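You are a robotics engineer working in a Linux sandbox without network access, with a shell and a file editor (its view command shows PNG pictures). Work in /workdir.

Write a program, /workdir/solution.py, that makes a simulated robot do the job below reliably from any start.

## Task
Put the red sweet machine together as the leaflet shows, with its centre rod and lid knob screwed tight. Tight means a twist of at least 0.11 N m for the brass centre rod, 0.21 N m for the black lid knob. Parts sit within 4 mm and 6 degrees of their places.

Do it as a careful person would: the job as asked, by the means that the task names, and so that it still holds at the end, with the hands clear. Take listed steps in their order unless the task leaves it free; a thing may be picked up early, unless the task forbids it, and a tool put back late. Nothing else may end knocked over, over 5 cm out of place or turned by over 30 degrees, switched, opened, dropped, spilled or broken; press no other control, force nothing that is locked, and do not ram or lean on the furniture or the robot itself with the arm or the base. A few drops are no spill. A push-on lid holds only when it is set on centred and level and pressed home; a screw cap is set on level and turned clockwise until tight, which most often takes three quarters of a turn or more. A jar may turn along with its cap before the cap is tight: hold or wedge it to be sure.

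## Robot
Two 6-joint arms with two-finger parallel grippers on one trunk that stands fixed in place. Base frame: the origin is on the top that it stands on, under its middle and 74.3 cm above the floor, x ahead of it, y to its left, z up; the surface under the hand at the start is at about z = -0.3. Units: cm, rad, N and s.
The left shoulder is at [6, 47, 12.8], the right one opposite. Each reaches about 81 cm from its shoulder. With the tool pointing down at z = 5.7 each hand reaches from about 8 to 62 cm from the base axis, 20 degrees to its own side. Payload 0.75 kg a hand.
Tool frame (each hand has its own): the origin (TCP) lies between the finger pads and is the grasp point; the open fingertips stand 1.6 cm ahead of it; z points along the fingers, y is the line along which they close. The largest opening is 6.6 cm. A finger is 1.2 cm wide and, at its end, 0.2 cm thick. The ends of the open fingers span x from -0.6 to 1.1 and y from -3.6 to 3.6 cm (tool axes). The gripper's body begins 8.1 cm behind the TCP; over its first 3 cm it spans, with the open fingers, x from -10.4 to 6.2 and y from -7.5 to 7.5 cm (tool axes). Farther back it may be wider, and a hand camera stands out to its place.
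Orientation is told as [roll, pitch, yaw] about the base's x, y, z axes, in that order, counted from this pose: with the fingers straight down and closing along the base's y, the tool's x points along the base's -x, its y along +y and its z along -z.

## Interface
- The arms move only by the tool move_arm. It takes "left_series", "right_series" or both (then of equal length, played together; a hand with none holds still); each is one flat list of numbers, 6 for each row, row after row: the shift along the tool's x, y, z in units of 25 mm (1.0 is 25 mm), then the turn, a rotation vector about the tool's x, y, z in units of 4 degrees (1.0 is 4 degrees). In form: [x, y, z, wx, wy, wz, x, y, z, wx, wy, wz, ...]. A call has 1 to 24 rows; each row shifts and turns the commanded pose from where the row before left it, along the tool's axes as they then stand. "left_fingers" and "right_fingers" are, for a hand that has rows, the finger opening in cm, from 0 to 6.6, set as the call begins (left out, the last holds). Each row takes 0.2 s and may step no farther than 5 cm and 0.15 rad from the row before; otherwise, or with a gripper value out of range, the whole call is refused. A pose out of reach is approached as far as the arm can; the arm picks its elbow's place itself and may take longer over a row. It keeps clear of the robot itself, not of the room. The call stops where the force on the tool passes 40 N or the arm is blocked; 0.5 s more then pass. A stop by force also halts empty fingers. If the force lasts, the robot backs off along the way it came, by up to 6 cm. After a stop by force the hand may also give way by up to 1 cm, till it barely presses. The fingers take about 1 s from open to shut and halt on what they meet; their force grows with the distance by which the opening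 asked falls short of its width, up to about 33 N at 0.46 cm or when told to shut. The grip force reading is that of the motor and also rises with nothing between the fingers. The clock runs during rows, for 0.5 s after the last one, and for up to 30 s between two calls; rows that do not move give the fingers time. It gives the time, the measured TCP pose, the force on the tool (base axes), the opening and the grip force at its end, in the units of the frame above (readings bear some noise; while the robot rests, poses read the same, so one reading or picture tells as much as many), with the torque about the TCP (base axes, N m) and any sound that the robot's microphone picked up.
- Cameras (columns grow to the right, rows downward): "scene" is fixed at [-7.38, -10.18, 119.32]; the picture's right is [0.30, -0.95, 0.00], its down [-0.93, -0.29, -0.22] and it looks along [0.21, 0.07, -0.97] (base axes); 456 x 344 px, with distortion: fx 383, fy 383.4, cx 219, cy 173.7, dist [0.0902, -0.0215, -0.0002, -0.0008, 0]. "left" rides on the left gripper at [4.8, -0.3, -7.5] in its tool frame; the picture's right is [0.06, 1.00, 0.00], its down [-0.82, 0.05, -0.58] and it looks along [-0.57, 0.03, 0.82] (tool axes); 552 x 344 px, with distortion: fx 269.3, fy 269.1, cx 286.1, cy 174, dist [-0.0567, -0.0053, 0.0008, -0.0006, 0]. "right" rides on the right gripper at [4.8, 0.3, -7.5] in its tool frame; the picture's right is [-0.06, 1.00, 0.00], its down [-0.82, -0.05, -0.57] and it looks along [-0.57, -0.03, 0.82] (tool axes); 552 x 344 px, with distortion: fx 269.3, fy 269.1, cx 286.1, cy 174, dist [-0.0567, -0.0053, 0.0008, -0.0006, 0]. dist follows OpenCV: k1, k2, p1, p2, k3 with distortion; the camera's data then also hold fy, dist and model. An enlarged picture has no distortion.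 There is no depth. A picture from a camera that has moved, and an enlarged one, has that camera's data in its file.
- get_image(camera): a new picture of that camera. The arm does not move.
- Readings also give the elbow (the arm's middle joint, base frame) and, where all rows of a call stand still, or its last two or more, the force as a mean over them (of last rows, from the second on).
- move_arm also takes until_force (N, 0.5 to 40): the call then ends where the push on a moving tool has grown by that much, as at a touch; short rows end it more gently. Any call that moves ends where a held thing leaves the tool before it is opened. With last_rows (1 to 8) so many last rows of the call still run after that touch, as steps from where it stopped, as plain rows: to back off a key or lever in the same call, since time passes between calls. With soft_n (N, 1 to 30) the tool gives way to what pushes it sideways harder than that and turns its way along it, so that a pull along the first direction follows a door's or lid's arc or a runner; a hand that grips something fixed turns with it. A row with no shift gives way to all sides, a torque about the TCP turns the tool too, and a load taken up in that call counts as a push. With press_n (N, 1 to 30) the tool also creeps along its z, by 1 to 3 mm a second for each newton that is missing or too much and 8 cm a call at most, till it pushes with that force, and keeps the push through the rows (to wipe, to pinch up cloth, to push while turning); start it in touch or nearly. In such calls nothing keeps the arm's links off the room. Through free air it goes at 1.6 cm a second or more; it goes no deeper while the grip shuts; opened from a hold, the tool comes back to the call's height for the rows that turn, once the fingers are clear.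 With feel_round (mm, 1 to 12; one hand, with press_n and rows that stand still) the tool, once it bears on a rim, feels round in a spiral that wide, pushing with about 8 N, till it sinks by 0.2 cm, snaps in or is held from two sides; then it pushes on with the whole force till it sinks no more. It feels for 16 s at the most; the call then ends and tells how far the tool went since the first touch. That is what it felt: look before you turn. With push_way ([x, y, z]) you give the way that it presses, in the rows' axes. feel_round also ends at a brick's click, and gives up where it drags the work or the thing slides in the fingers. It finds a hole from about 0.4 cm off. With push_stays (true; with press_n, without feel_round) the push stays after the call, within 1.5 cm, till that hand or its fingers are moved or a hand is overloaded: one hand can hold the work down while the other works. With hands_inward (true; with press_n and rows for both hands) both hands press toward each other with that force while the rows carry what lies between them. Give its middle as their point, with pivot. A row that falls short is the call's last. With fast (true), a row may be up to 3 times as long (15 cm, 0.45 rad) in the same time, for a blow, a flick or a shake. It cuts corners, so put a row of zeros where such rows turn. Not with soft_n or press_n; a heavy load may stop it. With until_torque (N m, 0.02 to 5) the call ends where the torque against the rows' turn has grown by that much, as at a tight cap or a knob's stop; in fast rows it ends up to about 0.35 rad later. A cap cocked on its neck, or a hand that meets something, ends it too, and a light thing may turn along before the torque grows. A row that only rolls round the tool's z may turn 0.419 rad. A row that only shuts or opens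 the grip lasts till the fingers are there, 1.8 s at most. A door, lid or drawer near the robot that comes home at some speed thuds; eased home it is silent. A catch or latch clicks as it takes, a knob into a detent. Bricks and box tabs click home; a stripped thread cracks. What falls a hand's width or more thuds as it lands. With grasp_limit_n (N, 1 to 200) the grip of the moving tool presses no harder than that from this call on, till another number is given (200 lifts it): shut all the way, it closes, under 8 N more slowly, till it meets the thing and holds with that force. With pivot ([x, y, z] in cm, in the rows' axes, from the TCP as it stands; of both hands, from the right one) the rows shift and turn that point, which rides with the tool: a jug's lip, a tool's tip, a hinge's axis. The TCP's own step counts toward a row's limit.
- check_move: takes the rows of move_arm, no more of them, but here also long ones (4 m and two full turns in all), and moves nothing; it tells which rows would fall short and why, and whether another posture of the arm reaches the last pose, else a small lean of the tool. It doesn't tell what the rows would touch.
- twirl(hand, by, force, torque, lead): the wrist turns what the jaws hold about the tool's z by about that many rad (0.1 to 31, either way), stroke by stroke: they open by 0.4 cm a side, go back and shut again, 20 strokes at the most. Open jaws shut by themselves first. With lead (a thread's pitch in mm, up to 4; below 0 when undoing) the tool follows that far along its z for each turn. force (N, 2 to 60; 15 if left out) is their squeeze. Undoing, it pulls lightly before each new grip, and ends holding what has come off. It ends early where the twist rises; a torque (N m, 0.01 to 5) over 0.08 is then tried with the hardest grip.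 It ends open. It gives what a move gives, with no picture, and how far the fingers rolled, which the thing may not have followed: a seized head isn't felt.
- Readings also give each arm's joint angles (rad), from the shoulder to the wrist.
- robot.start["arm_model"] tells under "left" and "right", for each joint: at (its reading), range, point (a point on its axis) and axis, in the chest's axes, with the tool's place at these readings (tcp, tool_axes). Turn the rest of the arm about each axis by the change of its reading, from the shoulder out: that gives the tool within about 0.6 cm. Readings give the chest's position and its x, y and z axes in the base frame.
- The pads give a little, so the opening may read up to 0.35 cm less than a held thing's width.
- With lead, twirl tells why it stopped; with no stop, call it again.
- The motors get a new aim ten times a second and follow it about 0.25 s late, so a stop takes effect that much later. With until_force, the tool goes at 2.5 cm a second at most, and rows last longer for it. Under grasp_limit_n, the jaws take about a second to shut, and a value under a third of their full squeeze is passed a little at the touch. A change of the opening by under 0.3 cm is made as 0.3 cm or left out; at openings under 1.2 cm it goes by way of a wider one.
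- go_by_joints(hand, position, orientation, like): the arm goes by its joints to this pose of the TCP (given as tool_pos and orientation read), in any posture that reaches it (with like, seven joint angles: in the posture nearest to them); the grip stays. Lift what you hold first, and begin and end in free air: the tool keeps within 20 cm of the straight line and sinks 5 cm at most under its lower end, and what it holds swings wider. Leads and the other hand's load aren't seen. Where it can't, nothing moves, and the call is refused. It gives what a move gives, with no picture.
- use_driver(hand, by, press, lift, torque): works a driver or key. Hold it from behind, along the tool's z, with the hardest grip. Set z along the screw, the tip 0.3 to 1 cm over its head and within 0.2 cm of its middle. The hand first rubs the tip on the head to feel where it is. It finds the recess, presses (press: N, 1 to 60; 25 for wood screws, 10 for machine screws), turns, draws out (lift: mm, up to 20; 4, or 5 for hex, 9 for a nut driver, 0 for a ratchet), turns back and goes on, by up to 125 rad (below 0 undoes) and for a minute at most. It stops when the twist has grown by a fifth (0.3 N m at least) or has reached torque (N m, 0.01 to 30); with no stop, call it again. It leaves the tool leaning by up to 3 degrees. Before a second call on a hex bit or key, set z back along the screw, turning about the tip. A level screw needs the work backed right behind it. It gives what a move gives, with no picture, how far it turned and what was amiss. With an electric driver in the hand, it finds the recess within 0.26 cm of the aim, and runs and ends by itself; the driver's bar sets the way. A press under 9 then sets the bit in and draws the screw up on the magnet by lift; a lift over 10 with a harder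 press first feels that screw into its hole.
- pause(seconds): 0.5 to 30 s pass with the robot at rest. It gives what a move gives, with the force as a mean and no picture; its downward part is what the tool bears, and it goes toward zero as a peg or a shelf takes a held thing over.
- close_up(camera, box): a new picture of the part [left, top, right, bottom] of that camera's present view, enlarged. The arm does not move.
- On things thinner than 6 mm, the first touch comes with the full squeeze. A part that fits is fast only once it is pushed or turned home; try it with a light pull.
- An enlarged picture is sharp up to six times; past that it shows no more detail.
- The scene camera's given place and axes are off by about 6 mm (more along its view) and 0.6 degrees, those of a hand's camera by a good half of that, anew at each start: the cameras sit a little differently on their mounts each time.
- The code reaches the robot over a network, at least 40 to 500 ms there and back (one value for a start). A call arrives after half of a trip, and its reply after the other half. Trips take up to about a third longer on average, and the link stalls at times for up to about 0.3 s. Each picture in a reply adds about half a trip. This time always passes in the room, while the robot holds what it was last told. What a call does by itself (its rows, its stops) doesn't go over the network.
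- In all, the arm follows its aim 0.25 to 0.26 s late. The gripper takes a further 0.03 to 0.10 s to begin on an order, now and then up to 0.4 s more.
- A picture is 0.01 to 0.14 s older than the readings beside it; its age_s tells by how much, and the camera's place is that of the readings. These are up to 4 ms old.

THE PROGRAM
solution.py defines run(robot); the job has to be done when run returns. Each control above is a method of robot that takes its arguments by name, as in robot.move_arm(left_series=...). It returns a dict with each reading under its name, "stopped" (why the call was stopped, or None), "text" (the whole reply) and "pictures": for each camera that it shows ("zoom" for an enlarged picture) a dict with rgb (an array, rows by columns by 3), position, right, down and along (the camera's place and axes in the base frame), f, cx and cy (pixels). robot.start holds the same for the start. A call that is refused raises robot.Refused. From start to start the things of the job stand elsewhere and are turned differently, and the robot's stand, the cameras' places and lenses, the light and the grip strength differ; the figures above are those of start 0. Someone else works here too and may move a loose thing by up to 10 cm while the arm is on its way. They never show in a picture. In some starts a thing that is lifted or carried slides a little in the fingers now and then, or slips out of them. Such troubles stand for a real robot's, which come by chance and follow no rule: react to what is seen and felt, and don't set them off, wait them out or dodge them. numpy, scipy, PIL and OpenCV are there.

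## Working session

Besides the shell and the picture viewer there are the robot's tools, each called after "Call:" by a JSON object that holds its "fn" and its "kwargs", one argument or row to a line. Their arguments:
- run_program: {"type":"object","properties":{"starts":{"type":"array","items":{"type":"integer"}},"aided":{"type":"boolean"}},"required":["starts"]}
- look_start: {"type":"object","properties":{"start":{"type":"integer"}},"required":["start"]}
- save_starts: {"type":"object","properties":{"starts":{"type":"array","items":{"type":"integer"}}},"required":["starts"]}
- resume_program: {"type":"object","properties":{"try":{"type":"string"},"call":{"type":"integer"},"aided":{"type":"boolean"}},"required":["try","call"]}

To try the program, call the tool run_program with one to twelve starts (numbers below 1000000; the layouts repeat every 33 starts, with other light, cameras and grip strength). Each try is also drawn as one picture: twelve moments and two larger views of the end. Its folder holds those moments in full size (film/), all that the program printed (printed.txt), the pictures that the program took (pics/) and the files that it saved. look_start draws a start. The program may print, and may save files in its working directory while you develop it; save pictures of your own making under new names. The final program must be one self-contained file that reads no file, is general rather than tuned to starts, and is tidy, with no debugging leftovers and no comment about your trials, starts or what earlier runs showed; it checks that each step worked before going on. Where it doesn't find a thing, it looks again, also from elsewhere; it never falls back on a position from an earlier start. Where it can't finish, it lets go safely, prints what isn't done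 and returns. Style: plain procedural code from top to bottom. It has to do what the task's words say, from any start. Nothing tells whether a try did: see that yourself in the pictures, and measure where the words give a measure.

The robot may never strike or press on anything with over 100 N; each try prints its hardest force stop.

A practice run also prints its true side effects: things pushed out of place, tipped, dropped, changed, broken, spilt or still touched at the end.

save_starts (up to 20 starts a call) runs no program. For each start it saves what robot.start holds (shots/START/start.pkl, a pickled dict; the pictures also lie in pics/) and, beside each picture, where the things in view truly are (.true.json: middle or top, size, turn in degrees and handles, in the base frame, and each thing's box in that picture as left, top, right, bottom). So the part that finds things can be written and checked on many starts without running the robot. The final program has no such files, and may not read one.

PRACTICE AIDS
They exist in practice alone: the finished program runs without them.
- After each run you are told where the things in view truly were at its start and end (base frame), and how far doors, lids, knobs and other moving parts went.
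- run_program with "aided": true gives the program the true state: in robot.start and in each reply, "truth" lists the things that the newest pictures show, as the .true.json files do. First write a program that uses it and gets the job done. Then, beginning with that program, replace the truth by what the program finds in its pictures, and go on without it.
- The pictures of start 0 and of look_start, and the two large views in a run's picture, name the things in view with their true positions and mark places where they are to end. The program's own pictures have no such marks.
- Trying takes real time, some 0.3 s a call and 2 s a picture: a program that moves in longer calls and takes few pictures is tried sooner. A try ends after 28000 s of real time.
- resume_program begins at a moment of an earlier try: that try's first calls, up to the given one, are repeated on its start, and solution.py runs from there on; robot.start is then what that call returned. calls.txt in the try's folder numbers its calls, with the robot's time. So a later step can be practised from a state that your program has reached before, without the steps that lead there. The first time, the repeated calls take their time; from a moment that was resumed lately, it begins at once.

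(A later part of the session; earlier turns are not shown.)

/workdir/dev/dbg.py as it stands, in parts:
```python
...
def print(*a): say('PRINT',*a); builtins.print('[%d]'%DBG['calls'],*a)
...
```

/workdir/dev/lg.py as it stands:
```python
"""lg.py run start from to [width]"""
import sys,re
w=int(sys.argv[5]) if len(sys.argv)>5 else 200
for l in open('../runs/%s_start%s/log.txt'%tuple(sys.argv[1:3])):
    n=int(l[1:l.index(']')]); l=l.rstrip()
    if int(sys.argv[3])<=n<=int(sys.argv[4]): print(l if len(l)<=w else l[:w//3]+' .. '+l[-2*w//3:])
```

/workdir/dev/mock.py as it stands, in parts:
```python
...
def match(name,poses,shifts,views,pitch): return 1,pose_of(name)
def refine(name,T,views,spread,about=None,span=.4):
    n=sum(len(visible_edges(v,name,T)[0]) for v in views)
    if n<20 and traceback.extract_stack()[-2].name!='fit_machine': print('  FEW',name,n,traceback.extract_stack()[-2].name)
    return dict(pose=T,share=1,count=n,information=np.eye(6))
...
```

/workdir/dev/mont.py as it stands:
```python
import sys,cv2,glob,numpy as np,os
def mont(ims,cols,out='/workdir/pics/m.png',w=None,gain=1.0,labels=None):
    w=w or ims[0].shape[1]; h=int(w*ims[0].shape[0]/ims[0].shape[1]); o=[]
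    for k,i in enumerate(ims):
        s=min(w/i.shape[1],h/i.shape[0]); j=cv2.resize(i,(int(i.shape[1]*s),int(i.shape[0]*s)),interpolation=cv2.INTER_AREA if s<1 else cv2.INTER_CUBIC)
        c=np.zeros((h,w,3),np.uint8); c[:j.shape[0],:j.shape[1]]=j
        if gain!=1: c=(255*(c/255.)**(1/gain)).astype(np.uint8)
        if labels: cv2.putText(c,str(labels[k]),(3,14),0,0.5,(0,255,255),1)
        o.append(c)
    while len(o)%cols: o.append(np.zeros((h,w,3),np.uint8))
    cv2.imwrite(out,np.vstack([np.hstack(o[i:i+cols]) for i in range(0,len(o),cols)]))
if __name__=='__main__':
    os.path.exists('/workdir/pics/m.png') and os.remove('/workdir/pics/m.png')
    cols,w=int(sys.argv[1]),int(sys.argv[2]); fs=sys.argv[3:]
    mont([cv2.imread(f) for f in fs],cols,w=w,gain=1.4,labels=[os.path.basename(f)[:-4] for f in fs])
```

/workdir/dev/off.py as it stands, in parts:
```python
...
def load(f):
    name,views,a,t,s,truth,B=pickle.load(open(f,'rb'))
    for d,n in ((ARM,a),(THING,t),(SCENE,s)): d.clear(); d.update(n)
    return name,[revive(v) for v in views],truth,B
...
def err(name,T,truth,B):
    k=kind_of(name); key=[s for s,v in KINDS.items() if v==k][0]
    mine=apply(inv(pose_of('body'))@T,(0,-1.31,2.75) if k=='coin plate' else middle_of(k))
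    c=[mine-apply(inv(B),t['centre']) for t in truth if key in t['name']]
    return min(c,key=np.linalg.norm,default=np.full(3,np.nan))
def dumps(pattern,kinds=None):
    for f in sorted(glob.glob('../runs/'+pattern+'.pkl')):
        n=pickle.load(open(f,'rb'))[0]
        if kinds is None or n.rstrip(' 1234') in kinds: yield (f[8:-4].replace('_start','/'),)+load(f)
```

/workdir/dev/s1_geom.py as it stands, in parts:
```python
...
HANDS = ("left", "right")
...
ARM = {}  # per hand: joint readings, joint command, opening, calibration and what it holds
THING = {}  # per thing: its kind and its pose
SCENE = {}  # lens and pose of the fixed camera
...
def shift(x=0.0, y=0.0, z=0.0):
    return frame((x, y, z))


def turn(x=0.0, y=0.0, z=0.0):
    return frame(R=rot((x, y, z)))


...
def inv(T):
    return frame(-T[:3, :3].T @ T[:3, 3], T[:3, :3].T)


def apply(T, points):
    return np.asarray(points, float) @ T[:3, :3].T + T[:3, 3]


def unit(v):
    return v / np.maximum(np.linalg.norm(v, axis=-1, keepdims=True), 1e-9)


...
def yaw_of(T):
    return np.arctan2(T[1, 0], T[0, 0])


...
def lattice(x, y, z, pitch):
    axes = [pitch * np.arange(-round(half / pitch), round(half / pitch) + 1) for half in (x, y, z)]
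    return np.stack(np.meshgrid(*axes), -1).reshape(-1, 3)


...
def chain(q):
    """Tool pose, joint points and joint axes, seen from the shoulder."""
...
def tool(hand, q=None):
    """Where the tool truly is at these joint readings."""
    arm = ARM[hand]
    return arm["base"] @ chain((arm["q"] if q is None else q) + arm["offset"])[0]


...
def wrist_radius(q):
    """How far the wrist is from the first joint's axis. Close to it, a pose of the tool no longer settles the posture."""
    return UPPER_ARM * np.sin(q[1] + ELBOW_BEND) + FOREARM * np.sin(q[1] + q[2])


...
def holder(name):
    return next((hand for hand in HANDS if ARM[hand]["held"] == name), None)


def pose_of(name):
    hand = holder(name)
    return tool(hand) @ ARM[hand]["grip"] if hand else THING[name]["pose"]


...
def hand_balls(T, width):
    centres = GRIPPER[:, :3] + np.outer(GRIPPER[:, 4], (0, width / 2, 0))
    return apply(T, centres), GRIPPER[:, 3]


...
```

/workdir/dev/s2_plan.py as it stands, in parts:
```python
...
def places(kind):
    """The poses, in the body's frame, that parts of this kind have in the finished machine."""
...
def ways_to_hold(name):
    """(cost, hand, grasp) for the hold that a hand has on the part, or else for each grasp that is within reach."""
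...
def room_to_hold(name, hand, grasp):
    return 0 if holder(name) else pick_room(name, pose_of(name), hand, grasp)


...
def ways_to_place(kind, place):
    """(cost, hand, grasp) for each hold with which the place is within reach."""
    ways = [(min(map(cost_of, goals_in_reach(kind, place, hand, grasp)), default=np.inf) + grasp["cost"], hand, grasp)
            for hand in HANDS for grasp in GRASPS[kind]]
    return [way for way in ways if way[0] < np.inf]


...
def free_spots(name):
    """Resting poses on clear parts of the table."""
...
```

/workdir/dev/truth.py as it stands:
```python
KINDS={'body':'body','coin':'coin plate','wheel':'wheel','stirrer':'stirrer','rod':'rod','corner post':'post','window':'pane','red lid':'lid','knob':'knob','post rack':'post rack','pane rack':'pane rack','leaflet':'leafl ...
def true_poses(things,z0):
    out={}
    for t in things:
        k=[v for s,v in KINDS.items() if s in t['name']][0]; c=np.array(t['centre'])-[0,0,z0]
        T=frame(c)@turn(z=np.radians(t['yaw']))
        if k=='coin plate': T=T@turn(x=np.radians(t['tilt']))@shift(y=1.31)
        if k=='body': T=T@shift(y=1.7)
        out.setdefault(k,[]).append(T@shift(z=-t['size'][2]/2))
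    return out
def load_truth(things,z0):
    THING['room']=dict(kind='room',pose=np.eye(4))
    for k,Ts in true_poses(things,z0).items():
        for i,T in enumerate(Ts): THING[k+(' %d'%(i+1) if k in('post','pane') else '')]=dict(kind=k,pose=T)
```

```bash
cd /workdir/dev; cat > a.py <<'E'
exec(open('off.py').read())
for d in sorted(glob.glob('../runs/03[456]*')):
    o=''
    last={}
    for f in sorted(glob.glob(d+'/d*_insp.pkl')):
        name,views,a,t,s,truth,B=pickle.load(open(f,'rb'))
        for k,n in (('wheel',120),('stirrer',90)):
            key=[s for s,v in KINDS.items() if v==k][0]
            for tr in truth:
                if key in tr['name'] and np.hypot(*(apply(inv(B),tr['centre'])[:2]))<1:
                    last.setdefault(k,[]).append(round((tr['yaw']-np.degrees(yaw_of(B))+n/2)%n-n/2))
    print(d[8:],{k:v[:4]+v[-1:] for k,v in last.items()})
E
python3 a.py; python3 -c "
import json,glob
f=sorted(glob.glob('/workdir/shots/0/pics/*scene*.true.json'))[0]
d=json.load(open(f))
print(json.dumps(d)[:3000])"
```

```text
034_start39 {'wheel': [-1, -1, -1, -1, -1], 'stirrer': [0, 0, 0, 0, 0]}
034_start41 {'wheel': [1, 1, 1, 1, 1], 'stirrer': [1, 1, 1, 1, 1]}
034_start45 {'wheel': [2, 2, 2, 2, 2], 'stirrer': [7, 7, 7, 7, 7]}
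034_start47 {'wheel': [-1, -1, -1, -1, -1], 'stirrer': [-1, -1, -1, -1, -1]}
034_start48 {'wheel': [1, 1, 1, 1, 1], 'stirrer': [-5, -5, -5, -5, -5]}
034_start51 {'wheel': [-3, -3, -3, -3, -3], 'stirrer': [0, 0, 0, 0, 0]}
034_start55 {'wheel': [1, 1, 0, 0, 0], 'stirrer': [1, 0, 0, 0, 0]}
035_start66 {'wheel': [1, 2, 2, 2, 2], 'stirrer': [0, 0, 0, 0, 0]}
035_start67 {'wheel': [-2, -2, -2, -2, -2], 'stirrer': [-1, -1, -1, -1, -1]}
035_start68 {'wheel': [0, 0, 0, 0, 0], 'stirrer': [0, 1, 1, 1, 1]}
035_start69 {'wheel': [2, 2, 1, 1, 2], 'stirrer': [-1, -1, -1, -1, -2]}
035_start70 {'wheel': [4, 4, 4, 4, 4], 'stirrer': [1, 0, 0, 0, 1]}
035_start71 {'wheel': [2, 2, 2, 2, 2], 'stirrer': [0, 0, 0, 0, 0]}
035_start75 {'wheel': [1, 1, 1, 1, 1], 'stirrer': [0, 0, 0, 0, 0]}
035_start76 {'wheel': [0, 0, 0, 0, 0], 'stirrer': [0, 0, 0, 0, 0]}
035_start77 {'wheel': [2, 2, 2, 2, 2], 'stirrer': [0, 0, 0, 0, 0]}
035_start79 {'wheel': [0, 0, 0, 0, 0], 'stirrer': [0, 0, 0, 0, 0]}
035_start80 {'wheel': [3, 3, 3, 3, 4], 'stirrer': [-1, -1, -1, -1, 0]}
035_start83 {'wheel': [3, 3, 3, 3, 4], 'stirrer': [-1, -1, -1, -1, 0]}
036_start82 {'wheel': [2, 2, 2, 2, 2], 'stirrer': [-5, -5, -5, -5, -5]}
036_start85 {'wheel': [-2, -2, -2, -2, -2], 'stirrer': [0, 0, 0, 0, 0]}
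036_start86 {'wheel': [0, 0, 0, 0, 0], 'stirrer': [0, 0, 0, 0, 0]}
036_start87 {'wheel': [3, 3, 3, 3, 3], 'stirrer': [0, 0, 0, 0, 0]}
036_start89 {'wheel': [-4, -4, -4, -4, -5], 'stirrer': [0, 0, 0, 0, 0]}
036_start90 {'wheel': [1, 1, 1, 1, 1], 'stirrer': [-2, -2, -2, -2, -2]}
036_start91 {'wheel': [-3, -3, -3, -3, -3], 'stirrer': [0, 0, 0, 0, 0]}
036_start92 {'wheel': [-1, -1, -2, -2, -2], 'stirrer': [1, 0, 0, 0, 0]}
036_start93 {'wheel': [1, 1, 1, 1, 1], 'stirrer': [0, 0, 0, 0, 0]}
036_start94 {'wheel': [-1, -1, -1, -1, -1], 'stirrer': [0, 0, 0, 0, 0]}
036_start95 {'wheel': [1, 1, 1, 1, 1], 'stirrer': [0, 0, 0, 0, 0]}
036_start96 {'wheel': [1, 1, 1, 1, 1], 'stirrer': [-1, -1, -1, -1, -1]}
{"time_s": 0.0, "things": [{"name": "red sweet machine body", "centre": [25.3, -2.2, 6.6], "size": [15.6, 19.0, 13.7], "yaw": -178.0, "tilt": 0, "foot_top_z": [-0.3, 13.4], "box": [195, 120, 264, 184]}, {"name": "grooved corner post", "centre": [32.2, -17.2, 6.7], "size": [1.6, 1.6, 12.8], "yaw": -94.0, "tilt": 0, "foot_top_z": [0.3, 13.1], "box": [278, 132, 291, 151]}, {"name": "grooved corner post", "centre": [38.9, -17.6, 6.7], "size": [1.6, 1.6, 12.8], "yaw": -94.0, "tilt": 0, "foot_top_z": [0.3, 13.1], "box": [285, 113, 298, 132]}, {"name": "grooved corner post", "centre": [31.7, -24.2, 6.7], "size": [1.6, 1.6, 12.8], "yaw": -94.0, "tilt": 0, "foot_top_z": [0.3, 13.1], "box": [299, 141, 314, 159]}, {"name": "grooved corner post", "centre": [38.4, -24.6, 6.7], "size": [1.6, 1.6, 12.8], "yaw": -94.0, "tilt": 0, "foot_top_z": [0.3, 13.1], "box": [306, 121, 321, 140]}, {"name": "yellow-edged window pane", "centre": [26.4, 32.6, 5.8], "size": [9.5, 0.3, 10.9], "yaw": -103.0, "tilt": 2, "foot_top_z": [0.3, 11.2], "box": [133, 115, 141, 124]}, {"name": "yellow-edged window pane", "centre":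 [31.3, 31.5, 5.8], "size": [9.5, 0.3, 10.9], "yaw": -103.0, "tilt": 2, "foot_top_z": [0.3, 11.2], "box": [118, 86, 150, 112]}, {"name": "yellow-edged window pane", "centre": [36.5, 30.3, 5.8], "size": [9.5, 0.3, 10.9], "yaw": -103.0, "tilt": 2, "foot_top_z": [0.3, 11.2], "box": [128, 71, 154, 91]}, {"name": "yellow-edged window pane", "centre": [41.4, 29.2, 5.8], "size": [9.5, 0.3, 10.9], "yaw": -103.0, "tilt": 2, "foot_top_z": [0.3, 11.2], "box": [137, 58, 164, 84]}, {"name": "coin plate", "centre": [9.8, -14.0, 1.2], "size": [5.9, 3.2, 5.5], "yaw": 86.0, "tilt": 40, "foot_top_z": [-2.0, 4.3], "box": [239, 203, 262, 223]}, {"name": "white dispensing wheel", "centre": [11.1, 9.2, 0.9], "size": [7.5, 7.5, 2.4], "yaw": -13.0, "tilt": 0, "foot_top_z": [-0.3, 2.1], "box": [170, 173, 194, 197]}, {"name": "blue stirrer", "centre": [38.8, 15.3, 0.4], "size": [6.8, 6.8, 1.4], "yaw": -58.0, "tilt": 0, "foot_top_z": [-0.3, 1.1]}, {"name": "square red lid", "centre": [37.4, -45.2, 1.1], "size": [13.2, 13.2, 2.8], "yaw": 159.0, "tilt": 0, "foot_top_z": [-0.3, 2.5], "box": [341, 139, 394, 189]}, {"name": "brass centre rod", "centre": [38.7, 0.4, 5.7], "size": [2.2, 2.2, 12.0], "yaw": -116.0, "tilt": 0, "foot_top_z": [-0.3, 11.7]}, {"name": "black lid knob", "centre": [34.0, -32.9, 0.6], "size": [3.2, 3.2, 1.8], "yaw": -126.0, "tilt": 0, "foot_top_z": [-0.3, 1.5], "box": [325, 152, 336, 163]}, {"name": "holed post rack", "centre": [31.5, -20.6, 0.7], "size": [12.0, 20.0, 2.0], "yaw": -94.0, "tilt": 0, "foot_top_z": [-0.3, 1.7], "box": [262, 118, 319, 189]}]}
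```

```bash
cd /workdir/dev; cat > a.py <<'E'
exec(open('off.py').read())
def fit_held2(name, views):
    T, pads = pose_of(name), tool(holder(name)) @ shift(z=1)
    spun = [T @ turn(z=angle) for angle in np.linspace(-0.21, 0.21, 15)]
    swung = [pads @ turn(y=angle) @ inv(pads) @ T for angle in np.linspace(-0.3, 0.3, 25)]
    starts = [T] + [match(name, poses, lattice(far, 0.2, far, 0.2) @ pads[:3, :3].T, views, 0.25)[1] for poses, far in ((spun, 0.4), (swung, 1.2))]
    return [refine(name, start, views, (0.2, 0.15, 0.2, 0.02, 0.04, 0.02), pads, 0.25) for start in starts]
for lab,name,views,truth,B in dumps('03[456]*/d*_held',[sys.argv[1]]):
    key=[s for s,v in KINDS.items() if v==name][0]
    tr=[t for t in truth if key in t['name']]
    if not tr: continue
    y=tr[0]['yaw']-np.degrees(yaw_of(B))+np.degrees(yaw_of(pose_of('body')))
    n={'lid':90,'wheel':120,'stirrer':90}[name]
    E=lambda T:(y-np.degrees(yaw_of(T))+n/2)%n-n/2
    F=fit_held2(name,views)
    if max(abs(E(f['pose'])) for f in F)>2: print(lab,'%.0f'%E(pose_of(name)),' | '.join('%.2f/%d %.0f %.2f'%(f['share'],f['count'],E(f['pose']),np.linalg.norm(err(name,f['pose'],truth,B)[:2])) for f in F))
E
(python3 a.py lid > o1.txt; python3 a.py stirrer >> o1.txt) & python3 a.py wheel > o2.txt; wait; cat o1.txt; echo; cat o2.txt
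```

```text
036/82/d1362_held 7 0.40/84 5 0.05 | 0.85/176 -0 0.05 | 0.41/87 5 0.04
036/82/d1428_held 5 0.47/114 6 0.05 | 0.89/219 -0 0.04 | 0.58/140 2 0.13
036/82/d1443_held 1 0.36/82 3 0.45 | 0.85/203 -1 0.05 | 0.84/200 -1 0.05
036/87/d1088_held -7 0.54/120 -5 0.07 | 0.81/179 -1 0.05 | 0.55/124 -4 0.10
036/87/d1173_held -5 0.64/170 -4 0.07 | 0.98/251 -1 0.04 | 0.69/175 -3 0.04
036/87/d1187_held -3 0.34/87 -2 0.03 | 0.93/243 -1 0.02 | 0.93/242 -1 0.02
036/89/d1118_held 7 0.55/145 5 0.06 | 0.57/157 -0 0.11 | 0.54/142 5 0.06
036/91/d1032_held -7 0.48/139 -6 0.07 | 0.90/264 0 0.07 | 0.46/134 -6 0.10
036/91/d1107_held -6 0.57/141 -4 0.04 | 0.87/219 1 0.08 | 0.50/124 -5 0.04
036/91/d1176_held -5 0.63/151 -3 0.07 | 0.93/223 0 0.05 | 0.64/154 -2 0.07
036/96/d1127_held -8 0.40/118 -8 0.19 | 0.60/179 -1 0.04 | 0.36/108 -7 0.10
036/96/d1140_held -7 0.42/128 -8 0.03 | 0.95/264 0 0.04 | 0.49/142 -7 0.06
036/96/d1203_held -8 0.40/120 -8 0.04 | 0.93/281 -1 0.09 | 0.42/125 -7 0.15
036/96/d1270_held -6 0.52/125 -7 0.12 | 0.94/221 0 0.10 | 0.52/125 -7 0.12
036/96/d1333_held -7 0.49/126 -6 0.09 | 0.92/231 -0 0.07 | 0.49/126 -6 0.09
036/96/d1409_held -7 0.51/147 -6 0.12 | 0.83/208 -1 0.09 | 0.50/144 -6 0.21
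036/96/d1473_held -7 0.49/105 -5 0.08 | 0.84/182 -1 0.07 | 0.38/89 -6 0.63
036/96/d1550_held -5 0.56/188 -4 0.03 | 0.85/281 -0 0.05 | 0.56/188 -4 0.03
034/45/d0303_held 7 0.52/110 6 0.08 | 0.88/186 -0 0.02 | 0.72/150 6 0.02
034/48/d0297_held -5 0.71/143 -4 0.07 | 0.86/173 1 0.08 | 0.73/147 -5 0.07

034/39/d0266_held -0 0.27/124 -0 0.08 | 0.26/120 10 0.06 | 0.78/406 -0 0.10
034/51/d0246_held -7 0.47/220 -7 0.02 | 0.66/313 0 0.01 | 0.64/300 -3 0.02
035/80/d0297_held 6 0.76/311 3 0.09 | 0.85/350 -0 0.09 | 0.79/325 2 0.09
035/83/d0300_held 6 0.77/329 3 0.06 | 0.82/357 -1 0.07 | 0.77/330 3 0.06
036/89/d0273_held -7 0.68/302 -5 0.06 | 0.76/332 0 0.06 | 0.69/306 -5 0.06
036/91/d0245_held -7 0.73/312 -4 0.04 | 0.83/352 1 0.04 | 0.72/307 -4 0.04
```

```bash
cd /workdir/dev; cat > a.py <<'E'
import glob,re,numpy as np
np.set_printoptions(suppress=True,linewidth=200,precision=2)
D={}
for f in sorted(glob.glob('../runs/03[56]_start*/log.txt')):
    for l in open(f):
        p=l.split()
        if p[1]=='inspect': k=p[2]; last=l
        if p[1]=='off':
            v=[float(x) for x in re.findall(r'-?[\d.]+',l[l.index('('):])]
            D.setdefault(k,[]).append((np.linalg.norm(v[:3]),np.linalg.norm(v[3:5]),abs(v[5])))
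            if np.linalg.norm(v[:3])>0.22 or np.linalg.norm(v[3:])>2.5: print(f[8:-8],l.strip(),last[last.index(' '):][:20],last[-95:].strip())
for k,v in D.items(): print(k,len(v),np.percentile(v,[50,95,100],axis=0).T.ravel())
E
python3 a.py; python3 lg.py 036 82 1000 1340 300 | grep -v width
```

```text
035_start68 [806]   off goal (-0.29 -0.15 0.16|0.4 -0.2 -0.0)  inspect pane 4 bo:0 242 (0.00 0.00 0.00|0.0 0.0 0.0) TRUE [ 5.19 -0.16 15.95] yaw -90 tilt 0  err [0.26 0.12 0.04]
035_start70 [278]   off goal (0.07 0.03 -0.00|0.3 -0.0 4.0)  inspect wheel bo:0. (0.03 0.02 -0.02|0.3 -0.2 4.1) TRUE [0.08 0.01 9.95] yaw -116 tilt 0  err [-0.01  0.01 -0.05]
035_start70 [640]   off goal (5.30 -5.15 -8.69|0.9 -0.5 -0.7)  inspect post 3 bo:0 0.00 -0.00 0.00|0.0 0.0 0.0) TRUE [-5.29  5.15 15.15] yaw -180 tilt 0  err [ 0.22  0.02 -0.05]
035_start80 [333]   off goal (0.05 0.02 0.01|0.1 0.0 2.9)  inspect wheel bo:0. (-0.04 -0.03 -0.03|0.1 0.0 3.3) TRUE [0.06 0.1  9.85] yaw -117 tilt 0  err [-0.02 -0.08  0.06]
035_start83 [339]   off goal (-0.05 -0.05 0.00|0.0 -0.2 3.0)  inspect wheel bo:0. 04 -0.02 -0.01|-0.5 1.2 3.1) TRUE [-0.06 -0.    9.95] yaw -117 tilt 0  err [ 0.   -0.05 -0.05]
036_start82 [375]   off goal (-0.07 0.02 0.02|0.3 0.0 -4.5)  inspect stirrer bo: 10 -0.13 -0.02|0.5 -0.0 -4.3) TRUE [ 0.03  0.03 11.75] yaw 175 tilt 0  err [-0.01  0.04  0.07]
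036_start87 [273]   off goal (-0.07 -0.04 0.01|0.1 0.0 3.1)  inspect wheel bo:0. 00 -0.07 -0.01|-1.2 1.5 3.3) TRUE [-0.02 -0.02  9.85] yaw -117 tilt 0  err [-0.05 -0.02  0.06]
036_start89 [310]   off goal (0.00 -0.04 -0.01|0.1 0.2 -4.8)  inspect wheel bo:0. -0.03 0.01 -0.07|-1.0 1.5 -4.8) TRUE [0.02 0.01 9.85] yaw -124 tilt 0  err [-0.02 -0.06  0.04]
036_start89 [1161]   off goal (-0.06 0.21 0.19|-0.6 -0.7 3.8)  inspect lid bo:0.88 29 (-0.00 0.00 0.00|0.0 0.0 0.0) TRUE [ 0.03 -0.09 22.45] yaw -86 tilt 4  err [0.01 0.09 0.  ]
036_start89 [1192]   off goal (0.06 0.09 0.34|0.3 -2.4 3.0)  inspect lid bo:0.76 .06 -0.02 -0.11|0.6 1.0 -0.9) TRUE [ 0.03 -0.09 22.45] yaw -86 tilt 4  err [-0.03  0.   -0.01]
036_start89 [1395]   off goal (0.19 -0.16 0.25|-0.4 1.1 -0.0)  inspect knob li:0.3 .09 -0.08 0.32|0.7 0.5 -123.6) TRUE [ 0.02  0.01 24.35] yaw 53 tilt 0  err [ 0.19 -0.17  0.3 ]
036_start91 [280]   off goal (-0.00 0.08 0.00|-0.1 0.0 -3.0)  inspect wheel bo:0. .04 0.09 -0.02|1.7 0.4 -3.0) TRUE [-0.05  0.01  9.95] yaw -123 tilt 0  err [ 0.05  0.08 -0.05]
036_start96 [1592]   off goal (0.03 0.01 0.41|0.2 3.6 -3.1)  inspect lid bo:0.73 4 (0.00 0.00 0.00|0.0 0.0 0.0) TRUE [ 0.1   0.   22.45] yaw 87 tilt 4  err [-0.01 -0.05  0.06]
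036_start96 [1627]   off goal (0.01 -0.02 0.41|0.3 2.8 -0.4)  inspect lid bo:0.83 2 (0.00 0.00 0.00|0.0 0.0 0.0) TRUE [ 0.1   0.   22.45] yaw 87 tilt 4  err [-0.03  0.01  0.05]
036_start96 [1660]   off goal (-0.02 -0.01 0.36|-0.2 3.5 -2.8)  inspect lid bo:0.86 -0.01 0.02 -0.02|-0.3 0.2 0.2) TRUE [ 0.1   0.   22.45] yaw 87 tilt 4  err [-0.03 -0.01  0.01]
036_start96 [1860]   off goal (0.07 -0.08 0.35|-0.1 1.0 0.0)  inspect knob li:0.6 04 -0.03 0.26|-0.0 0.9 121.2) TRUE [ 0.   -0.1  24.75] yaw -87 tilt 0  err [ 0.08  0.02 -0.  ]
coin 24 [0.08 0.18 0.18 0.73 1.79 1.9  0.1  0.4  0.5 ]
wheel 24 [0.07 0.09 0.09 0.17 0.31 0.4  1.55 3.86 4.8 ]
stirrer 24 [0.07 0.08 0.09 0.1  0.3  0.86 0.3  2.13 4.5 ]
rod 48 [0.04 0.06 0.07 0.2  0.32 0.42 0.   0.   0.  ]
post 97 [ 0.05  0.1  11.41  0.14  0.36  1.03  0.4   1.3   2.2 ]
pane 91 [0.1  0.17 0.36 0.3  0.91 1.41 0.2  0.7  0.8 ]
lid 23 [0.18 0.41 0.41 0.22 3.44 3.61 0.2  3.09 3.8 ]
knob 38 [0.09 0.23 0.37 0.5  1.18 1.66 0.   0.   0.  ]
[1012]   low (15 10 11.96|9)(-1 3 11.75|9)(-9 -3 11.43|9)(0 -1 11.42|9)(0 0 11.24|6)(-2 -5 10.95|8)( ..  0 4.04|4)(-1 -2 3.54|4)(4 1 2.86|4)(2 0 2.36|3)(-1 7 1.87|4)(-3 6 1.29|4)(-3 10 0.73|4)(-3 10 0.59|3)(-7 10 0.35|2)(-6 8 0.30|5)(-5 7 0.32|7)(-7 4 0.34|9)(-8 2 0.35|8)(-21 -1 0.32|12)(-27 -2 0.33|14)
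[1023] inspect pane 3 bo:0.75/90 bo:0.94/103 pa:0.62/158 (-0.00 -0.05 -0.31|0.3 -2.5 -0.6) TRUE [ 0.02 -5.27 15.95] yaw 0 tilt 0  err [0.03 0.06 0.02]
[1023]   off goal (-0.05 -0.01 0.02|-0.2 0.0 -0.5)
[1023] CHECKPOINT pane t=0 real=3398
[1023] PICK pane 4 left tilt 0 [0.  0.  8.6]
[1025] look pane 4 pa:0.62/77 pa:0.60/75 pa:0.62/77 pa:0.65/81 pa:0.63/78 pa:0.68/84 pa:0.63/78 (-0.11 0.13 -0.02|0.8 0.2 -0.2) TRUE [-23.83  -5.83   6.05] yaw 13 tilt 2  err [0.1  0.01 0.  ]
[1028] look pane 4 pa:0.74/157 pa:0.99/89 pa:0.70/62 pa:0.99/89 pa:0.98/88 pa:0.58/49 pa:0.95/81 (0.09 -0.11 0.03|-0.3 0.1 0.3) TRUE [-23.83  -5.83   6.05] yaw 13 tilt 2  err [-0.02  0.09  0.03]
[1031]   settled (0.02 0.05 -0.02|-0.1 0.2 -0.3) from 0.04
[1051] hold pane 4 bo:0.60/60 bo:0.54/63 bo:0.53/61 bo:0.67/75 bo:0.70/72 bo:0.70/71 bo:0.78/63 pa:0.67/298 pa:0.67/296 (-0.02 -0.05 0.06|-0.0 0.0 0.3) TRUE [-5.28 -0.06 28.35] yaw -90 tilt 0  err [ 0.09 -0.01  0.15]
[1052]   settled (-0.08 0.03 0.01|0.0 0.1 0.0) from 0.07
[1087]   low (6 0 11.80|7)(2 6 11.65|7)(-1 8 11.38|7)(-1 8 11.36|2)(-1 8 11.36|1)(-9 6 11.33|-2)(-8  .. |3)(0 6 6.04|5)(-1 6 5.40|5)(0 7 4.82|4)(-2 8 4.16|4)(-2 10 3.65|0)(0 1 3.04|3)(-1 7 2.50|4)(0 3 2.06|2)(-3 6 1.33|4)(-1 6 0.82|3)(0 -2 0.75|5)(1 -4 0.74|7)(1 -11 0.72|8)(2 -11 0.70|10)(4 -14 0.69|13)
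[1090]   settled (0.15 0.17 -0.09|0.0 -0.0 0.2) from 0.18
[1119]   low (-13 13 11.73|6)(-10 7 11.74|4)(-4 -4 11.66|6)(0 -6 11.38|4)(2 -9 11.04|3)(5 -4 10.81|7 .. 6|5)(-4 12 6.99|5)(1 1 6.41|4)(-1 6 5.83|2)(-1 6 5.15|4)(0 12 4.61|5)(1 6 4.13|3)(-2 6 3.56|3)(-6 10 2.81|1)(-5 8 2.13|-0)(2 -3 1.78|3)(1 -1 1.26|2)(2 0 0.72|5)(2 -6 0.71|8)(2 -4 0.70|8)(2 -8 0.70|11)
[1122]   settled (-0.04 0.08 -0.09|0.3 -0.1 0.1) from 0.09
[1155]   low (2 9 11.74|5)(1 12 11.58|8)(8 0 11.39|7)(8 0 11.39|5)(3 5 11.27|1)(0 -5 11.17|7)(1 -8 1 .. -6 7 5.92|5)(-3 4 5.16|3)(-5 8 4.52|4)(0 0 4.05|4)(-9 2 3.46|3)(-10 7 2.87|3)(-1 1 2.45|4)(-1 2 1.73|2)(-4 5 1.13|3)(-1 1 0.72|5)(-2 2 0.71|4)(-2 -5 0.70|8)(0 -9 0.70|12)(2 -14 0.70|12)(4 -19 0.70|14)
[1158] PRINT Trying again: the pane 4 doesn't go into its seat
[1172] hold pane 4 bo:0.72/86 bo:0.74/89 bo:0.51/39 bo:0.44/41 bo:0.39/36 bo:0.73/84 bo:0.76/61 pa:0.41/183 pa:0.69/319 (-0.12 0.01 -0.58|0.0 1.3 0.0) TRUE [-5.28 -0.06 28.05] yaw -90 tilt 1  err [ 0.05 -0.09  0.1 ]
[1173]   settled (0.09 0.07 -0.19|0.1 0.1 -0.0) from 0.19
[1201]   low (-9 -6 11.89|5)(-7 -3 11.73|8)(-3 -4 11.58|9)(0 -1 11.40|8)(-3 3 11.17|8)(10 0 11.00|6) .. 9 8.64|2)(3 7 8.09|-1)(4 7 7.53|5)(9 -1 6.92|4)(3 -2 6.36|4)(1 1 5.69|5)(-4 8 5.15|5)(-1 1 4.50|5)(3 -3 3.97|4)(-1 9 3.42|2)(3 8 2.89|3)(4 3 2.44|3)(8 4 1.66|4)(9 7 1.26|6)(10 1 1.08|3)(11 -8 0.92|13)
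[1204]   settled (-0.12 0.15 0.03|0.2 0.2 0.1) from 0.17
[1232]   low (3 21 11.74|8)(2 7 11.62|6)(4 -1 11.50|2)(-1 -7 11.23|8)(-5 0 11.20|7)(-9 3 11.03|8)(-6 .. 68|6)(0 4 8.17|5)(0 6 7.52|2)(-3 11 6.97|5)(1 3 6.49|5)(-2 6 5.80|1)(-5 12 5.21|1)(0 2 4.59|4)(-2 7 3.95|3)(-5 12 3.42|5)(-5 11 2.86|3)(-1 9 2.36|4)(0 5 1.83|3)(3 3 1.33|4)(5 -3 1.10|7)(6 -11 0.91|12)
[1235]   settled (0.08 0.05 -0.06|0.2 0.1 0.1) from 0.09
[1261]   low (-8 -2 11.80|7)(-10 4 11.66|4)(2 -7 11.43|7)(-4 3 11.16|9)(-3 4 10.92|8)(0 -1 10.78|7)( ..  9.34|7)(-1 4 8.75|7)(1 2 8.25|6)(-2 10 7.47|4)(-2 15 6.98|3)(-3 10 6.47|5)(0 4 5.72|2)(0 4 5.19|4)(-2 6 4.60|4)(0 4 3.94|5)(-2 4 3.39|2)(0 3 2.89|5)(4 2 2.28|4)(4 11 1.81|5)(4 1 1.61|8)(4 -1 1.48|11)
[1264] PRINT Trying again: the pane 4 doesn't go into its seat
[1276] hold pane 4 bo:0.74/83 bo:0.79/106 bo:0.89/70 pa:0.42/181 pa:0.69/301 (0.11 0.01 -0.47|-0.1 -0.0 0.2) TRUE [-5.19 -0.08 27.55] yaw -90 tilt 1  err [ 0.05 -0.02  0.1 ]
[1276] PRINT Trying again: the pane 4 has slid in the fingers
[1289] hold pane 4 bo:0.75/85 bo:0.74/84 bo:0.86/67 pa:0.68/312 pa:0.68/312 (-0.01 0.01 -0.02|0.1 -0.0 -0.3) TRUE [-5.28 -0.06 28.25] yaw -90 tilt 1  err [0.03 0.02 0.11]
[1290]   settled (0.13 0.01 0.12|-0.1 0.3 -0.1) from 0.13
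[1327]   low (1 3 11.78|6)(7 0 11.54|1)(4 3 11.36|8)(7 -1 11.12|9)(6 0 11.17|9)(2 8 10.93|7)(0 9 10. .. 2 3.13|4)(-6 4 2.61|3)(-5 5 1.97|4)(-4 2 1.39|0)(-8 6 0.71|3)(-5 2 0.56|4)(-4 2 0.45|2)(-6 5 0.20|3)(-5 3 0.11|4)(-5 1 0.12|4)(-2 -8 0.12|8)(3 -10 0.10|10)(5 -12 0.10|11)(6 -10 0.08|12)(9 -11 0.09|14)
[1338] inspect pane 4 bo:0.84/98 bo:0.75/95 pa:0.81/194 (-0.12 -0.31 -0.07|1.7 0.7 -0.4) TRUE [-5.19 -0.08 15.95] yaw -90 tilt 0  err [0.06 0.01 0.02]
[1338]   off goal (-0.09 -0.05 0.02|0.2 0.2 0.1)
[1338] CHECKPOINT pane t=0 real=4920
[1339] PICK lid right tilt 45 [0.   0.   2.28]
```

```bash
cd /workdir/dev; ls ../runs/036_start90/state*; cat > a.py <<'E'
exec(open('off.py').read())
a,t,s,si,c=pickle.load(open('../runs/036_start90/state_1118.pkl' if os.path.exists('../runs/036_start90/state_1118.pkl') else sorted(glob.glob('../runs/036_start90/state_1???.pkl'))[-1],'rb')); ARM.update(a); THING.update(t); SCENE.update(s)
for n in THING:
    if THING[n]['pose'] is not None: print(n,pose_of(n)[:3,3],round(np.degrees(yaw_of(pose_of(n)))))
W=ways_to_hold('knob'); print(len(W),sum(room_to_hold('knob',*w[1:])<np.inf for w in W))
place=places('knob')[0]
P=ways_to_place('knob',place); print(len(P),sorted({(w[1],w[2]['tilt'],round(w[0],2)) for w in P}))
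print(len(free_spots('knob')))
E
python3 a.py; grep -h "SCREW\|PICK lid" ../runs/036_start90/log.txt;  python3 lg.py 036 93 1090 1135 200
```

```text
../runs/036_start90/state_1061.pkl
../runs/036_start90/state_1119.pkl
../runs/036_start90/state_163.pkl
../runs/036_start90/state_220.pkl
../runs/036_start90/state_313.pkl
../runs/036_start90/state_373.pkl
../runs/036_start90/state_424.pkl
../runs/036_start90/state_46.pkl
../runs/036_start90/state_534.pkl
../runs/036_start90/state_591.pkl
../runs/036_start90/state_643.pkl
../runs/036_start90/state_700.pkl
../runs/036_start90/state_754.pkl
../runs/036_start90/state_826.pkl
../runs/036_start90/state_899.pkl
../runs/036_start90/state_971.pkl
room [0. 0. 0.] 0
body [18.89 -2.64  0.  ] 85
leaflet [64.23  5.02  0.09] -95
post rack [ 31.56 -18.87  -0.03] 92
post 1 [14.18  3.07  8.75] 84
post 2 [13.16 -7.35  8.73] 84
post 3 [23.59 -8.33  8.73] 85
post 4 [24.56  2.11  8.76] 84
pane rack [22.18 29.04  0.03] 89
pane 1 [19.37  2.51 10.53] -5
pane 2 [13.71 -2.24 10.42] -95
pane 3 [24.02 -3.03 10.53] 85
pane 4 [18.39 -7.84 10.52] 175
lid [18.88 -2.83 20.77] 85
wheel [18.86 -2.59  8.7 ] 85
rod [18.91 -2.63 12.57] 85
coin plate [26.   -3.33  5.  ] 84
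stirrer [18.9  -2.57 11.12] 172
knob [41.66 21.84 -0.21] -33
250 0
552 [('left', -45, 1.27), ('left', -35, 0.77), ('left', -25, 0.39), ('left', -16, 0.16), ('left', -8, np.float64(0.56)), ('left', 8, np.float64(0.46)), ('left', 16, 0.16), ('left', 25, 0.39), ('left', 35, 0.77), ('left', 45, 1.27), ('left', 55, 1.89), ('right', -45, 1.27), ('right', -35, 0.77), ('right', -25, 0.39), ('right', -16, 0.16), ('right', -8, 0.04), ('right', 0, 0.0), ('right', 8, 0.04), ('right', 16, 0.16), ('right', 25, 0.39), ('right', 35, 0.77), ('right', 45, 1.27), ('right', 55, 1.89)]
352
[424] SCREW rod right 0 58
[1061] PICK lid right tilt 0 [0.   0.   2.05]
[1093] inspect pane 3 bo:0.80/99 bo:0.75/75 pa:0.78/186 (0.07 0.19 -0.06|-2.1 2.0 0.4) TRUE [-0.   -5.2  15.95] yaw -180 tilt 0  err [ 0.1   0.05 -0.02]
[1093]   off goal (0.09 -0.03 -0.02|-0.8 0.2 0.1)
[1093] CHECKPOINT pane t=0 real=3916
[1095] PICK lid right tilt 25 [0.   0.   2.22]
[1097] look lid li:0.99/139 li:0.98/138 li:0.99/139 li:0.99/139 li:0.98/138 li:0.98/138 li:0.98/138 (-0.01 0.08 0.04|0.2 -0.0 -0.3) TRUE [46.5  -8.1   1.45] yaw 128 tilt 0  err [-0.02  0.23 -0.02]
[1100] look lid li:0.80/199 li:0.94/102 li:0.94/102 li:0.95/103 li:0.95/103 li:0.93/100 li:0.92/99 (0.09 -0.08 -0.01|0.2 0.1 0.3) TRUE [46.5  -8.1   1.45] yaw 128 tilt 0  err [-0.    0.35 -0.03]
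[1109]   settled (0.02 -0.09 -0.72|0.3 0.0 0.3) from 0.67
[1109] PRINT Trying again: the right arm stopped: it fell short of its aim
[1116] PICK lid right tilt 25 [0.   0.   2.22]
[1118] look lid li:0.99/133 li:0.97/131 li:0.97/131 li:0.98/132 li:0.99/133 li:0.98/132 li:0.97/131 (-0.07 0.04 0.06|-0.2 -0.0 -0.0) TRUE [46.5  -8.1   1.45] yaw 128 tilt 0  err [0.01 0.28 0.03]
[1121] look lid li:0.89/216 li:0.94/101 li:0.94/102 li:0.94/102 li:0.94/102 li:0.93/100 li:0.94/102 (0.06 -0.05 -0.05|0.1 0.1 0.1) TRUE [46.5  -8.1   1.45] yaw 128 tilt 0  err [ 0.01  0.35 -0.02]
[1128]   settled (0.03 0.05 -0.78|0.0 0.2 -0.0) from 0.69
[1128] PRINT Trying again: the right arm stopped: it fell short of its aim
[1134] PICK lid right tilt 25 [0.   0.   2.22]
```

```bash
cd /workdir/dev; cat > a.py <<'E'
exec(open('off.py').read())
np.set_printoptions(precision=3)
a,t,s,si,c=pickle.load(open('../runs/036_start93/state_1093.pkl','rb')); ARM.update(a); THING.update(t); SCENE.update(s)
for n in THING:
    if THING[n]['pose'] is not None and not THING[n].get('fitted'): print(n,pose_of(n)[:3,3],round(np.degrees(yaw_of(pose_of(n)))))
M=np.loadtxt('../runs/036_start93/motion.txt')
for m in M[(M[:,0]>1095)&(M[:,0]<1130)]:
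    h=HANDS[int(m[1])]
    print(int(m[0]),h[0],m[4:10],m[10:16]-m[4:10],tool(h,m[10:16])[:3,3].round(2),tool(h,m[4:10])[:3,3].round(2),m[28:31])
E
python3 a.py; sed -n 1100,1112p ../runs/036_start93/calls.txt | cut -c1-250
```

```text
room [0. 0. 0.] 0
body [33.529  0.878  0.   ] -90
leaflet [63.206  1.324  0.039] -96
post rack [ 24.921 -20.938   0.066] 104
pane rack [35.01  31.701 -0.047] 89
lid [ 25.781 -45.677  -0.006] 38
knob [ 40.803 -25.492  -0.05 ] 77
1096 r [ 0.416 -0.358  2.234 -0.354  1.437 -1.551] [-0.001  0.001  0.001  0.007  0.002  0.001] [ 27.38 -44.17  16.19] [ 27.5  -44.26  16.25] [1.8 1.2 3.8]
1098 r [ 0.416 -0.358  2.234 -0.354  1.437 -1.551] [0.    0.001 0.001 0.004 0.002 0.001] [ 27.41 -44.22  16.21] [ 27.5  -44.26  16.25] [ 0.6 -1.6  1.8]
1099 r [-0.417 -0.616  2.788  0.492  0.819 -1.423] [ 0.    -0.     0.002 -0.007  0.01   0.002] [ 23.97 -46.88   6.65] [ 24.25 -46.99   6.77] [ 5.  -1.7  1.6]
1101 r [-0.417 -0.616  2.788  0.492  0.819 -1.423] [ 0.    -0.     0.002 -0.006  0.01   0.002] [ 23.98 -46.88   6.66] [ 24.25 -46.99   6.77] [ 3.7 -1.8  1.6]
1103 r [-0.319 -0.439  2.822  0.615  0.612 -1.514] [-0.01  -0.013 -0.004 -0.022  0.02   0.018] [ 25.35 -46.24   3.88] [ 25.5  -46.09   3.67] [ 0.2 -1.4  4.7]
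1104 r [-0.304 -0.411  2.827  0.643  0.581 -1.538] [-0.021 -0.039 -0.008 -0.048  0.049  0.039] [ 25.3  -46.16   3.81] [ 25.62 -45.92   3.16] [2.2 0.3 4.2]
1105 r [-0.29  -0.377  2.835  0.686  0.543 -1.575] [-0.036 -0.072 -0.015 -0.087  0.083  0.076] [ 25.34 -46.18   3.78] [ 25.75 -45.76   2.55] [-0.4 -0.9  4. ]
1106 r [-0.276 -0.343  2.841  0.732  0.508 -1.617] [-0.05  -0.105 -0.021 -0.133  0.118  0.118] [ 25.34 -46.18   3.78] [ 25.86 -45.59   1.98] [-0.1 -1.   5.1]
1107 r [-0.263 -0.309  2.847  0.787  0.475 -1.666] [-0.064 -0.139 -0.027 -0.188  0.152  0.167] [ 25.34 -46.18   3.78] [ 25.98 -45.42   1.4 ] [-0.6 -0.7  5.3]
1108 r [-0.249 -0.273  2.852  0.851  0.443 -1.725] [-0.077 -0.175 -0.032 -0.252  0.184  0.226] [ 25.34 -46.18   3.78] [ 26.09 -45.26   0.82] [ 0.2 -1.1  4.6]
1111 r [-0.355 -0.506  2.799  0.557  0.686 -1.465] [ 0.001  0.012  0.013  0.002 -0.004 -0.006] [ 25.02 -46.47   4.58] [ 25.5  -46.65   5.11] [ 1.3  1.2 -6.1]
1112 r [ 0.003 -0.558  1.538 -0.001  1.948  0.002] [-0.     0.006  0.019 -0.001 -0.005 -0.   ] [ 24.73 -46.42  39.06] [ 24.54 -46.4   39.71] [ 1.3 -0.2 -5.1]
1113 r [ 0.003 -0.558  1.538 -0.001  1.948  0.002] [-0.001  0.006  0.018 -0.001 -0.007 -0.   ] [ 24.77 -46.44  39.09] [ 24.54 -46.4   39.71] [ 1.3 -0.2  4.1]
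1114 l [-1.09  -0.059  1.392 -0.07   1.451 -0.634] [-0.004  0.003  0.016  0.005  0.008 -0.005] [23.55 11.49 31.13] [23.76 11.24 31.85] [-3.4  6.5 -5.7]
1116 l [ 0.003 -0.557  1.549  0.002  1.952  0.003] [ 0.004  0.01  -0.001 -0.002  0.002  0.004] [23.78 47.75 39.  ] [23.57 47.74 39.14] [ 3.8 -0.2  3.7]
1117 r [ 0.186 -0.214  2.08  -0.058  1.635  0.15 ] [-0.001  0.003 -0.003  0.004  0.003 -0.002] [ 27.12 -43.38  17.01] [ 27.09 -43.46  16.99] [1.2 0.2 3.5]
1119 r [ 0.186 -0.214  2.08  -0.058  1.635  0.15 ] [-0.001  0.004 -0.002  0.004  0.002 -0.002] [ 27.12 -43.38  16.97] [ 27.09 -43.46  16.99] [ 0.  -0.2  3.7]
1120 r [-0.415 -0.61   2.784  0.492  0.821 -1.434] [ 0.01   0.009 -0.003 -0.015  0.003  0.017] [ 24.17 -46.92   6.63] [ 24.3  -46.97   6.78] [ 6.4 -1.3  1.2]
1122 r [-0.415 -0.61   2.784  0.492  0.821 -1.434] [ 0.01   0.009 -0.003 -0.015  0.003  0.017] [ 24.17 -46.91   6.62] [ 24.3  -46.97   6.78] [ 6.2 -2.8  1.1]
1123 r [-0.318 -0.438  2.823  0.615  0.614 -1.519] [-0.004 -0.018 -0.004 -0.029  0.02   0.027] [ 25.22 -46.1    3.87] [ 25.41 -46.02   3.61] [ 1.3 -2.   4.3]
1124 r [-0.305 -0.41   2.828  0.643  0.582 -1.541] [-0.018 -0.044 -0.008 -0.055  0.052  0.049] [ 25.22 -46.1    3.85] [ 25.57 -45.9    3.13] [-0.4 -1.1  4.8]
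1125 r [-0.293 -0.372  2.833  0.688  0.544 -1.583] [-0.03  -0.082 -0.014 -0.099  0.09   0.091] [ 25.22 -46.1    3.85] [ 25.76 -45.78   2.51] [-0.9 -1.   3.8]
1126 r [-0.281 -0.333  2.838  0.74   0.508 -1.633] [-0.041 -0.121 -0.018 -0.151  0.126  0.141] [ 25.22 -46.1    3.85] [ 25.95 -45.67   1.89] [ 0.9 -1.   3.3]
1127 r [-0.27  -0.293  2.842  0.8    0.473 -1.69 ] [-0.052 -0.161 -0.022 -0.211  0.161  0.198] [ 25.22 -46.1    3.85] [ 26.13 -45.56   1.27] [-0.2 -0.9  5.1]
1100 2279.6 s close_up
1101 2280.8 s move_arm
1102 2281.8 s go_by_joints
1103 2283.7 s move_arm
1104 2285.5 s move_arm
1105 2287.3 s move_arm
1106 2289.1 s move_arm
1107 2290.9 s move_arm
1108 2292.7 s move_arm
1109 2294.5 s move_arm
1110 2295.4 s go_by_joints
1111 2296.8 s move_arm
1112 2300.5 s move_arm
```

```bash
cd /workdir/dev; cat > a.py <<'E'
exec(open('off.py').read())
np.set_printoptions(precision=2)
rows=[]
for d in sorted(glob.glob('../runs/03[456]*')):
    if not os.path.exists(d+'/motion.txt'): continue
    a,t,s,si,c=pickle.load(open(sorted(glob.glob(d+'/state_*.pkl'))[-1],'rb')); ARM.update(a); THING.clear(); THING.update(t); SCENE.update(s)
    M=np.loadtxt(d+'/motion.txt')
    best=None
    for m in M[M[:,12]>2.4]:
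        h=HANDS[int(m[1])]; q=m[10:16]
        T,pts,_=chain(q); c,r=hand_balls(T,4)
        c=np.vstack([c,pts[3]]); r=np.r_[r,3.5]
        g_sh=(np.linalg.norm(c,axis=1)-r).min()
        u=unit(pts[2]); s_=np.clip(c@u,0,30.5); g_up=(np.linalg.norm(c-s_[:,None]*u,axis=1)-r).min()
        g_ax=(np.hypot(np.hypot(c[:,0],c[:,1]),np.maximum(c[:,2],0))-r).min()
        if best is None or g_up<best[0]: best=(g_up,g_sh,g_ax,d[8:],int(m[0]),q,wrist_radius(q),np.linalg.norm(pts[3]))
    if best: rows.append(best)
for r in sorted(rows,key=lambda r:r[0])[:14]: print('%.1f %.1f %.1f'%r[:3],*r[3:6],'%.1f %.1f'%r[6:])
st=pickle.load(open('../shots/0/start.pkl','rb'))
print([j['range'] for j in st['arm_model']['right']['joints']] if 'joints' in st['arm_model']['right'] else st['arm_model']['right'])
E
python3 a.py
```

```text
6.9 7.5 7.5 035_start68 1998 [-2.11 -1.01  2.49  0.37  1.85 -1.78] 7.6 25.0
7.1 7.1 7.1 036_start90 834 [-0.83 -0.76  2.69 -0.35  0.87 -2.19] 11.8 19.2
7.9 7.9 7.9 035_start76 1192 [-0.67 -1.15  2.47 -0.04  1.6   0.88] 4.0 25.6
8.3 8.3 8.3 036_start93 1099 [-0.42 -0.62  2.79  0.49  0.83 -1.42] 12.2 16.4
8.4 8.4 8.4 035_start66 2285 [-1.76 -1.23  2.48 -0.14  1.64  0.19] 2.2 25.1
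8.6 8.9 8.9 035_start79 928 [-1.89 -0.78  2.46  0.35  1.75 -1.48] 13.0 25.8
8.7 8.7 8.7 035_start75 132 [-0.38 -1.21  2.44  0.08  1.59 -1.55] 2.2 26.4
9.3 9.3 9.3 035_start80 1132 [ 0.19 -0.9   2.57  0.21  1.35 -0.71] 10.0 22.6
9.4 9.4 9.4 036_start94 786 [-0.13 -0.77  2.65 -0.9   0.9  -1.77] 12.0 20.3
9.8 10.4 10.4 036_start96 169 [ 0.6  -0.4   2.85  1.42  0.68 -2.1 ] 12.9 14.6
10.0 10.0 10.0 034_start51 982 [-0.64 -0.73  2.61 -0.46  0.77 -2.14] 13.0 21.5
10.1 10.1 10.1 034_start45 135 [ 1.32 -1.07  2.47 -0.03  1.48 -0.6 ] 6.0 25.6
10.5 10.5 10.3 035_start83 197 [ 0.59 -0.18  2.69  0.96  1.12  0.7 ] 18.3 19.4
10.8 10.8 10.8 035_start77 136 [ 1.06 -1.06  2.43 -0.39  1.62 -0.18] 6.1 26.5
{'at': [0.6257, -0.22462, 0.0, 1.45264, -0.00105, 1.92597, 0.62308], 'range': [[-3.05433, 3.05433], [-1.81514, 1.22173], [0.0, 0.0], [0.03491, 3.10669], [-3.05433, 3.05433], [-1.8326, 2.19911], [-3.05433, 3.05433]], 'point': [[6.0, -47.0, -4.8], [6.0, -47.0, 0.0], [6.0, -47.0, 0.0], [5.29, -47.51, 30.58], [20.56, -36.48, 37.3], [28.19, -30.97, 40.66], [28.09, -31.05, 30.19]], 'axis': [[0.0, 0.0, 1.0], [-0.5856, 0.8106, 0.0], [0.0, 0.0, 0.0], [-0.5856, 0.8106, 0.0], [0.7634, 0.5516, 0.3361], [-0.5854, 0.8108, -0.0009], [-0.0095, -0.008, -0.9999]], 'slides': [False, False, False, False, False, False, False], 'tcp': [28.01, -31.13, 20.69], 'tool_axes': [[-1.0, -0.0015, 0.0087], [-0.0015, 1.0, -0.008], [-0.0087, -0.008, -0.9999]]}
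```

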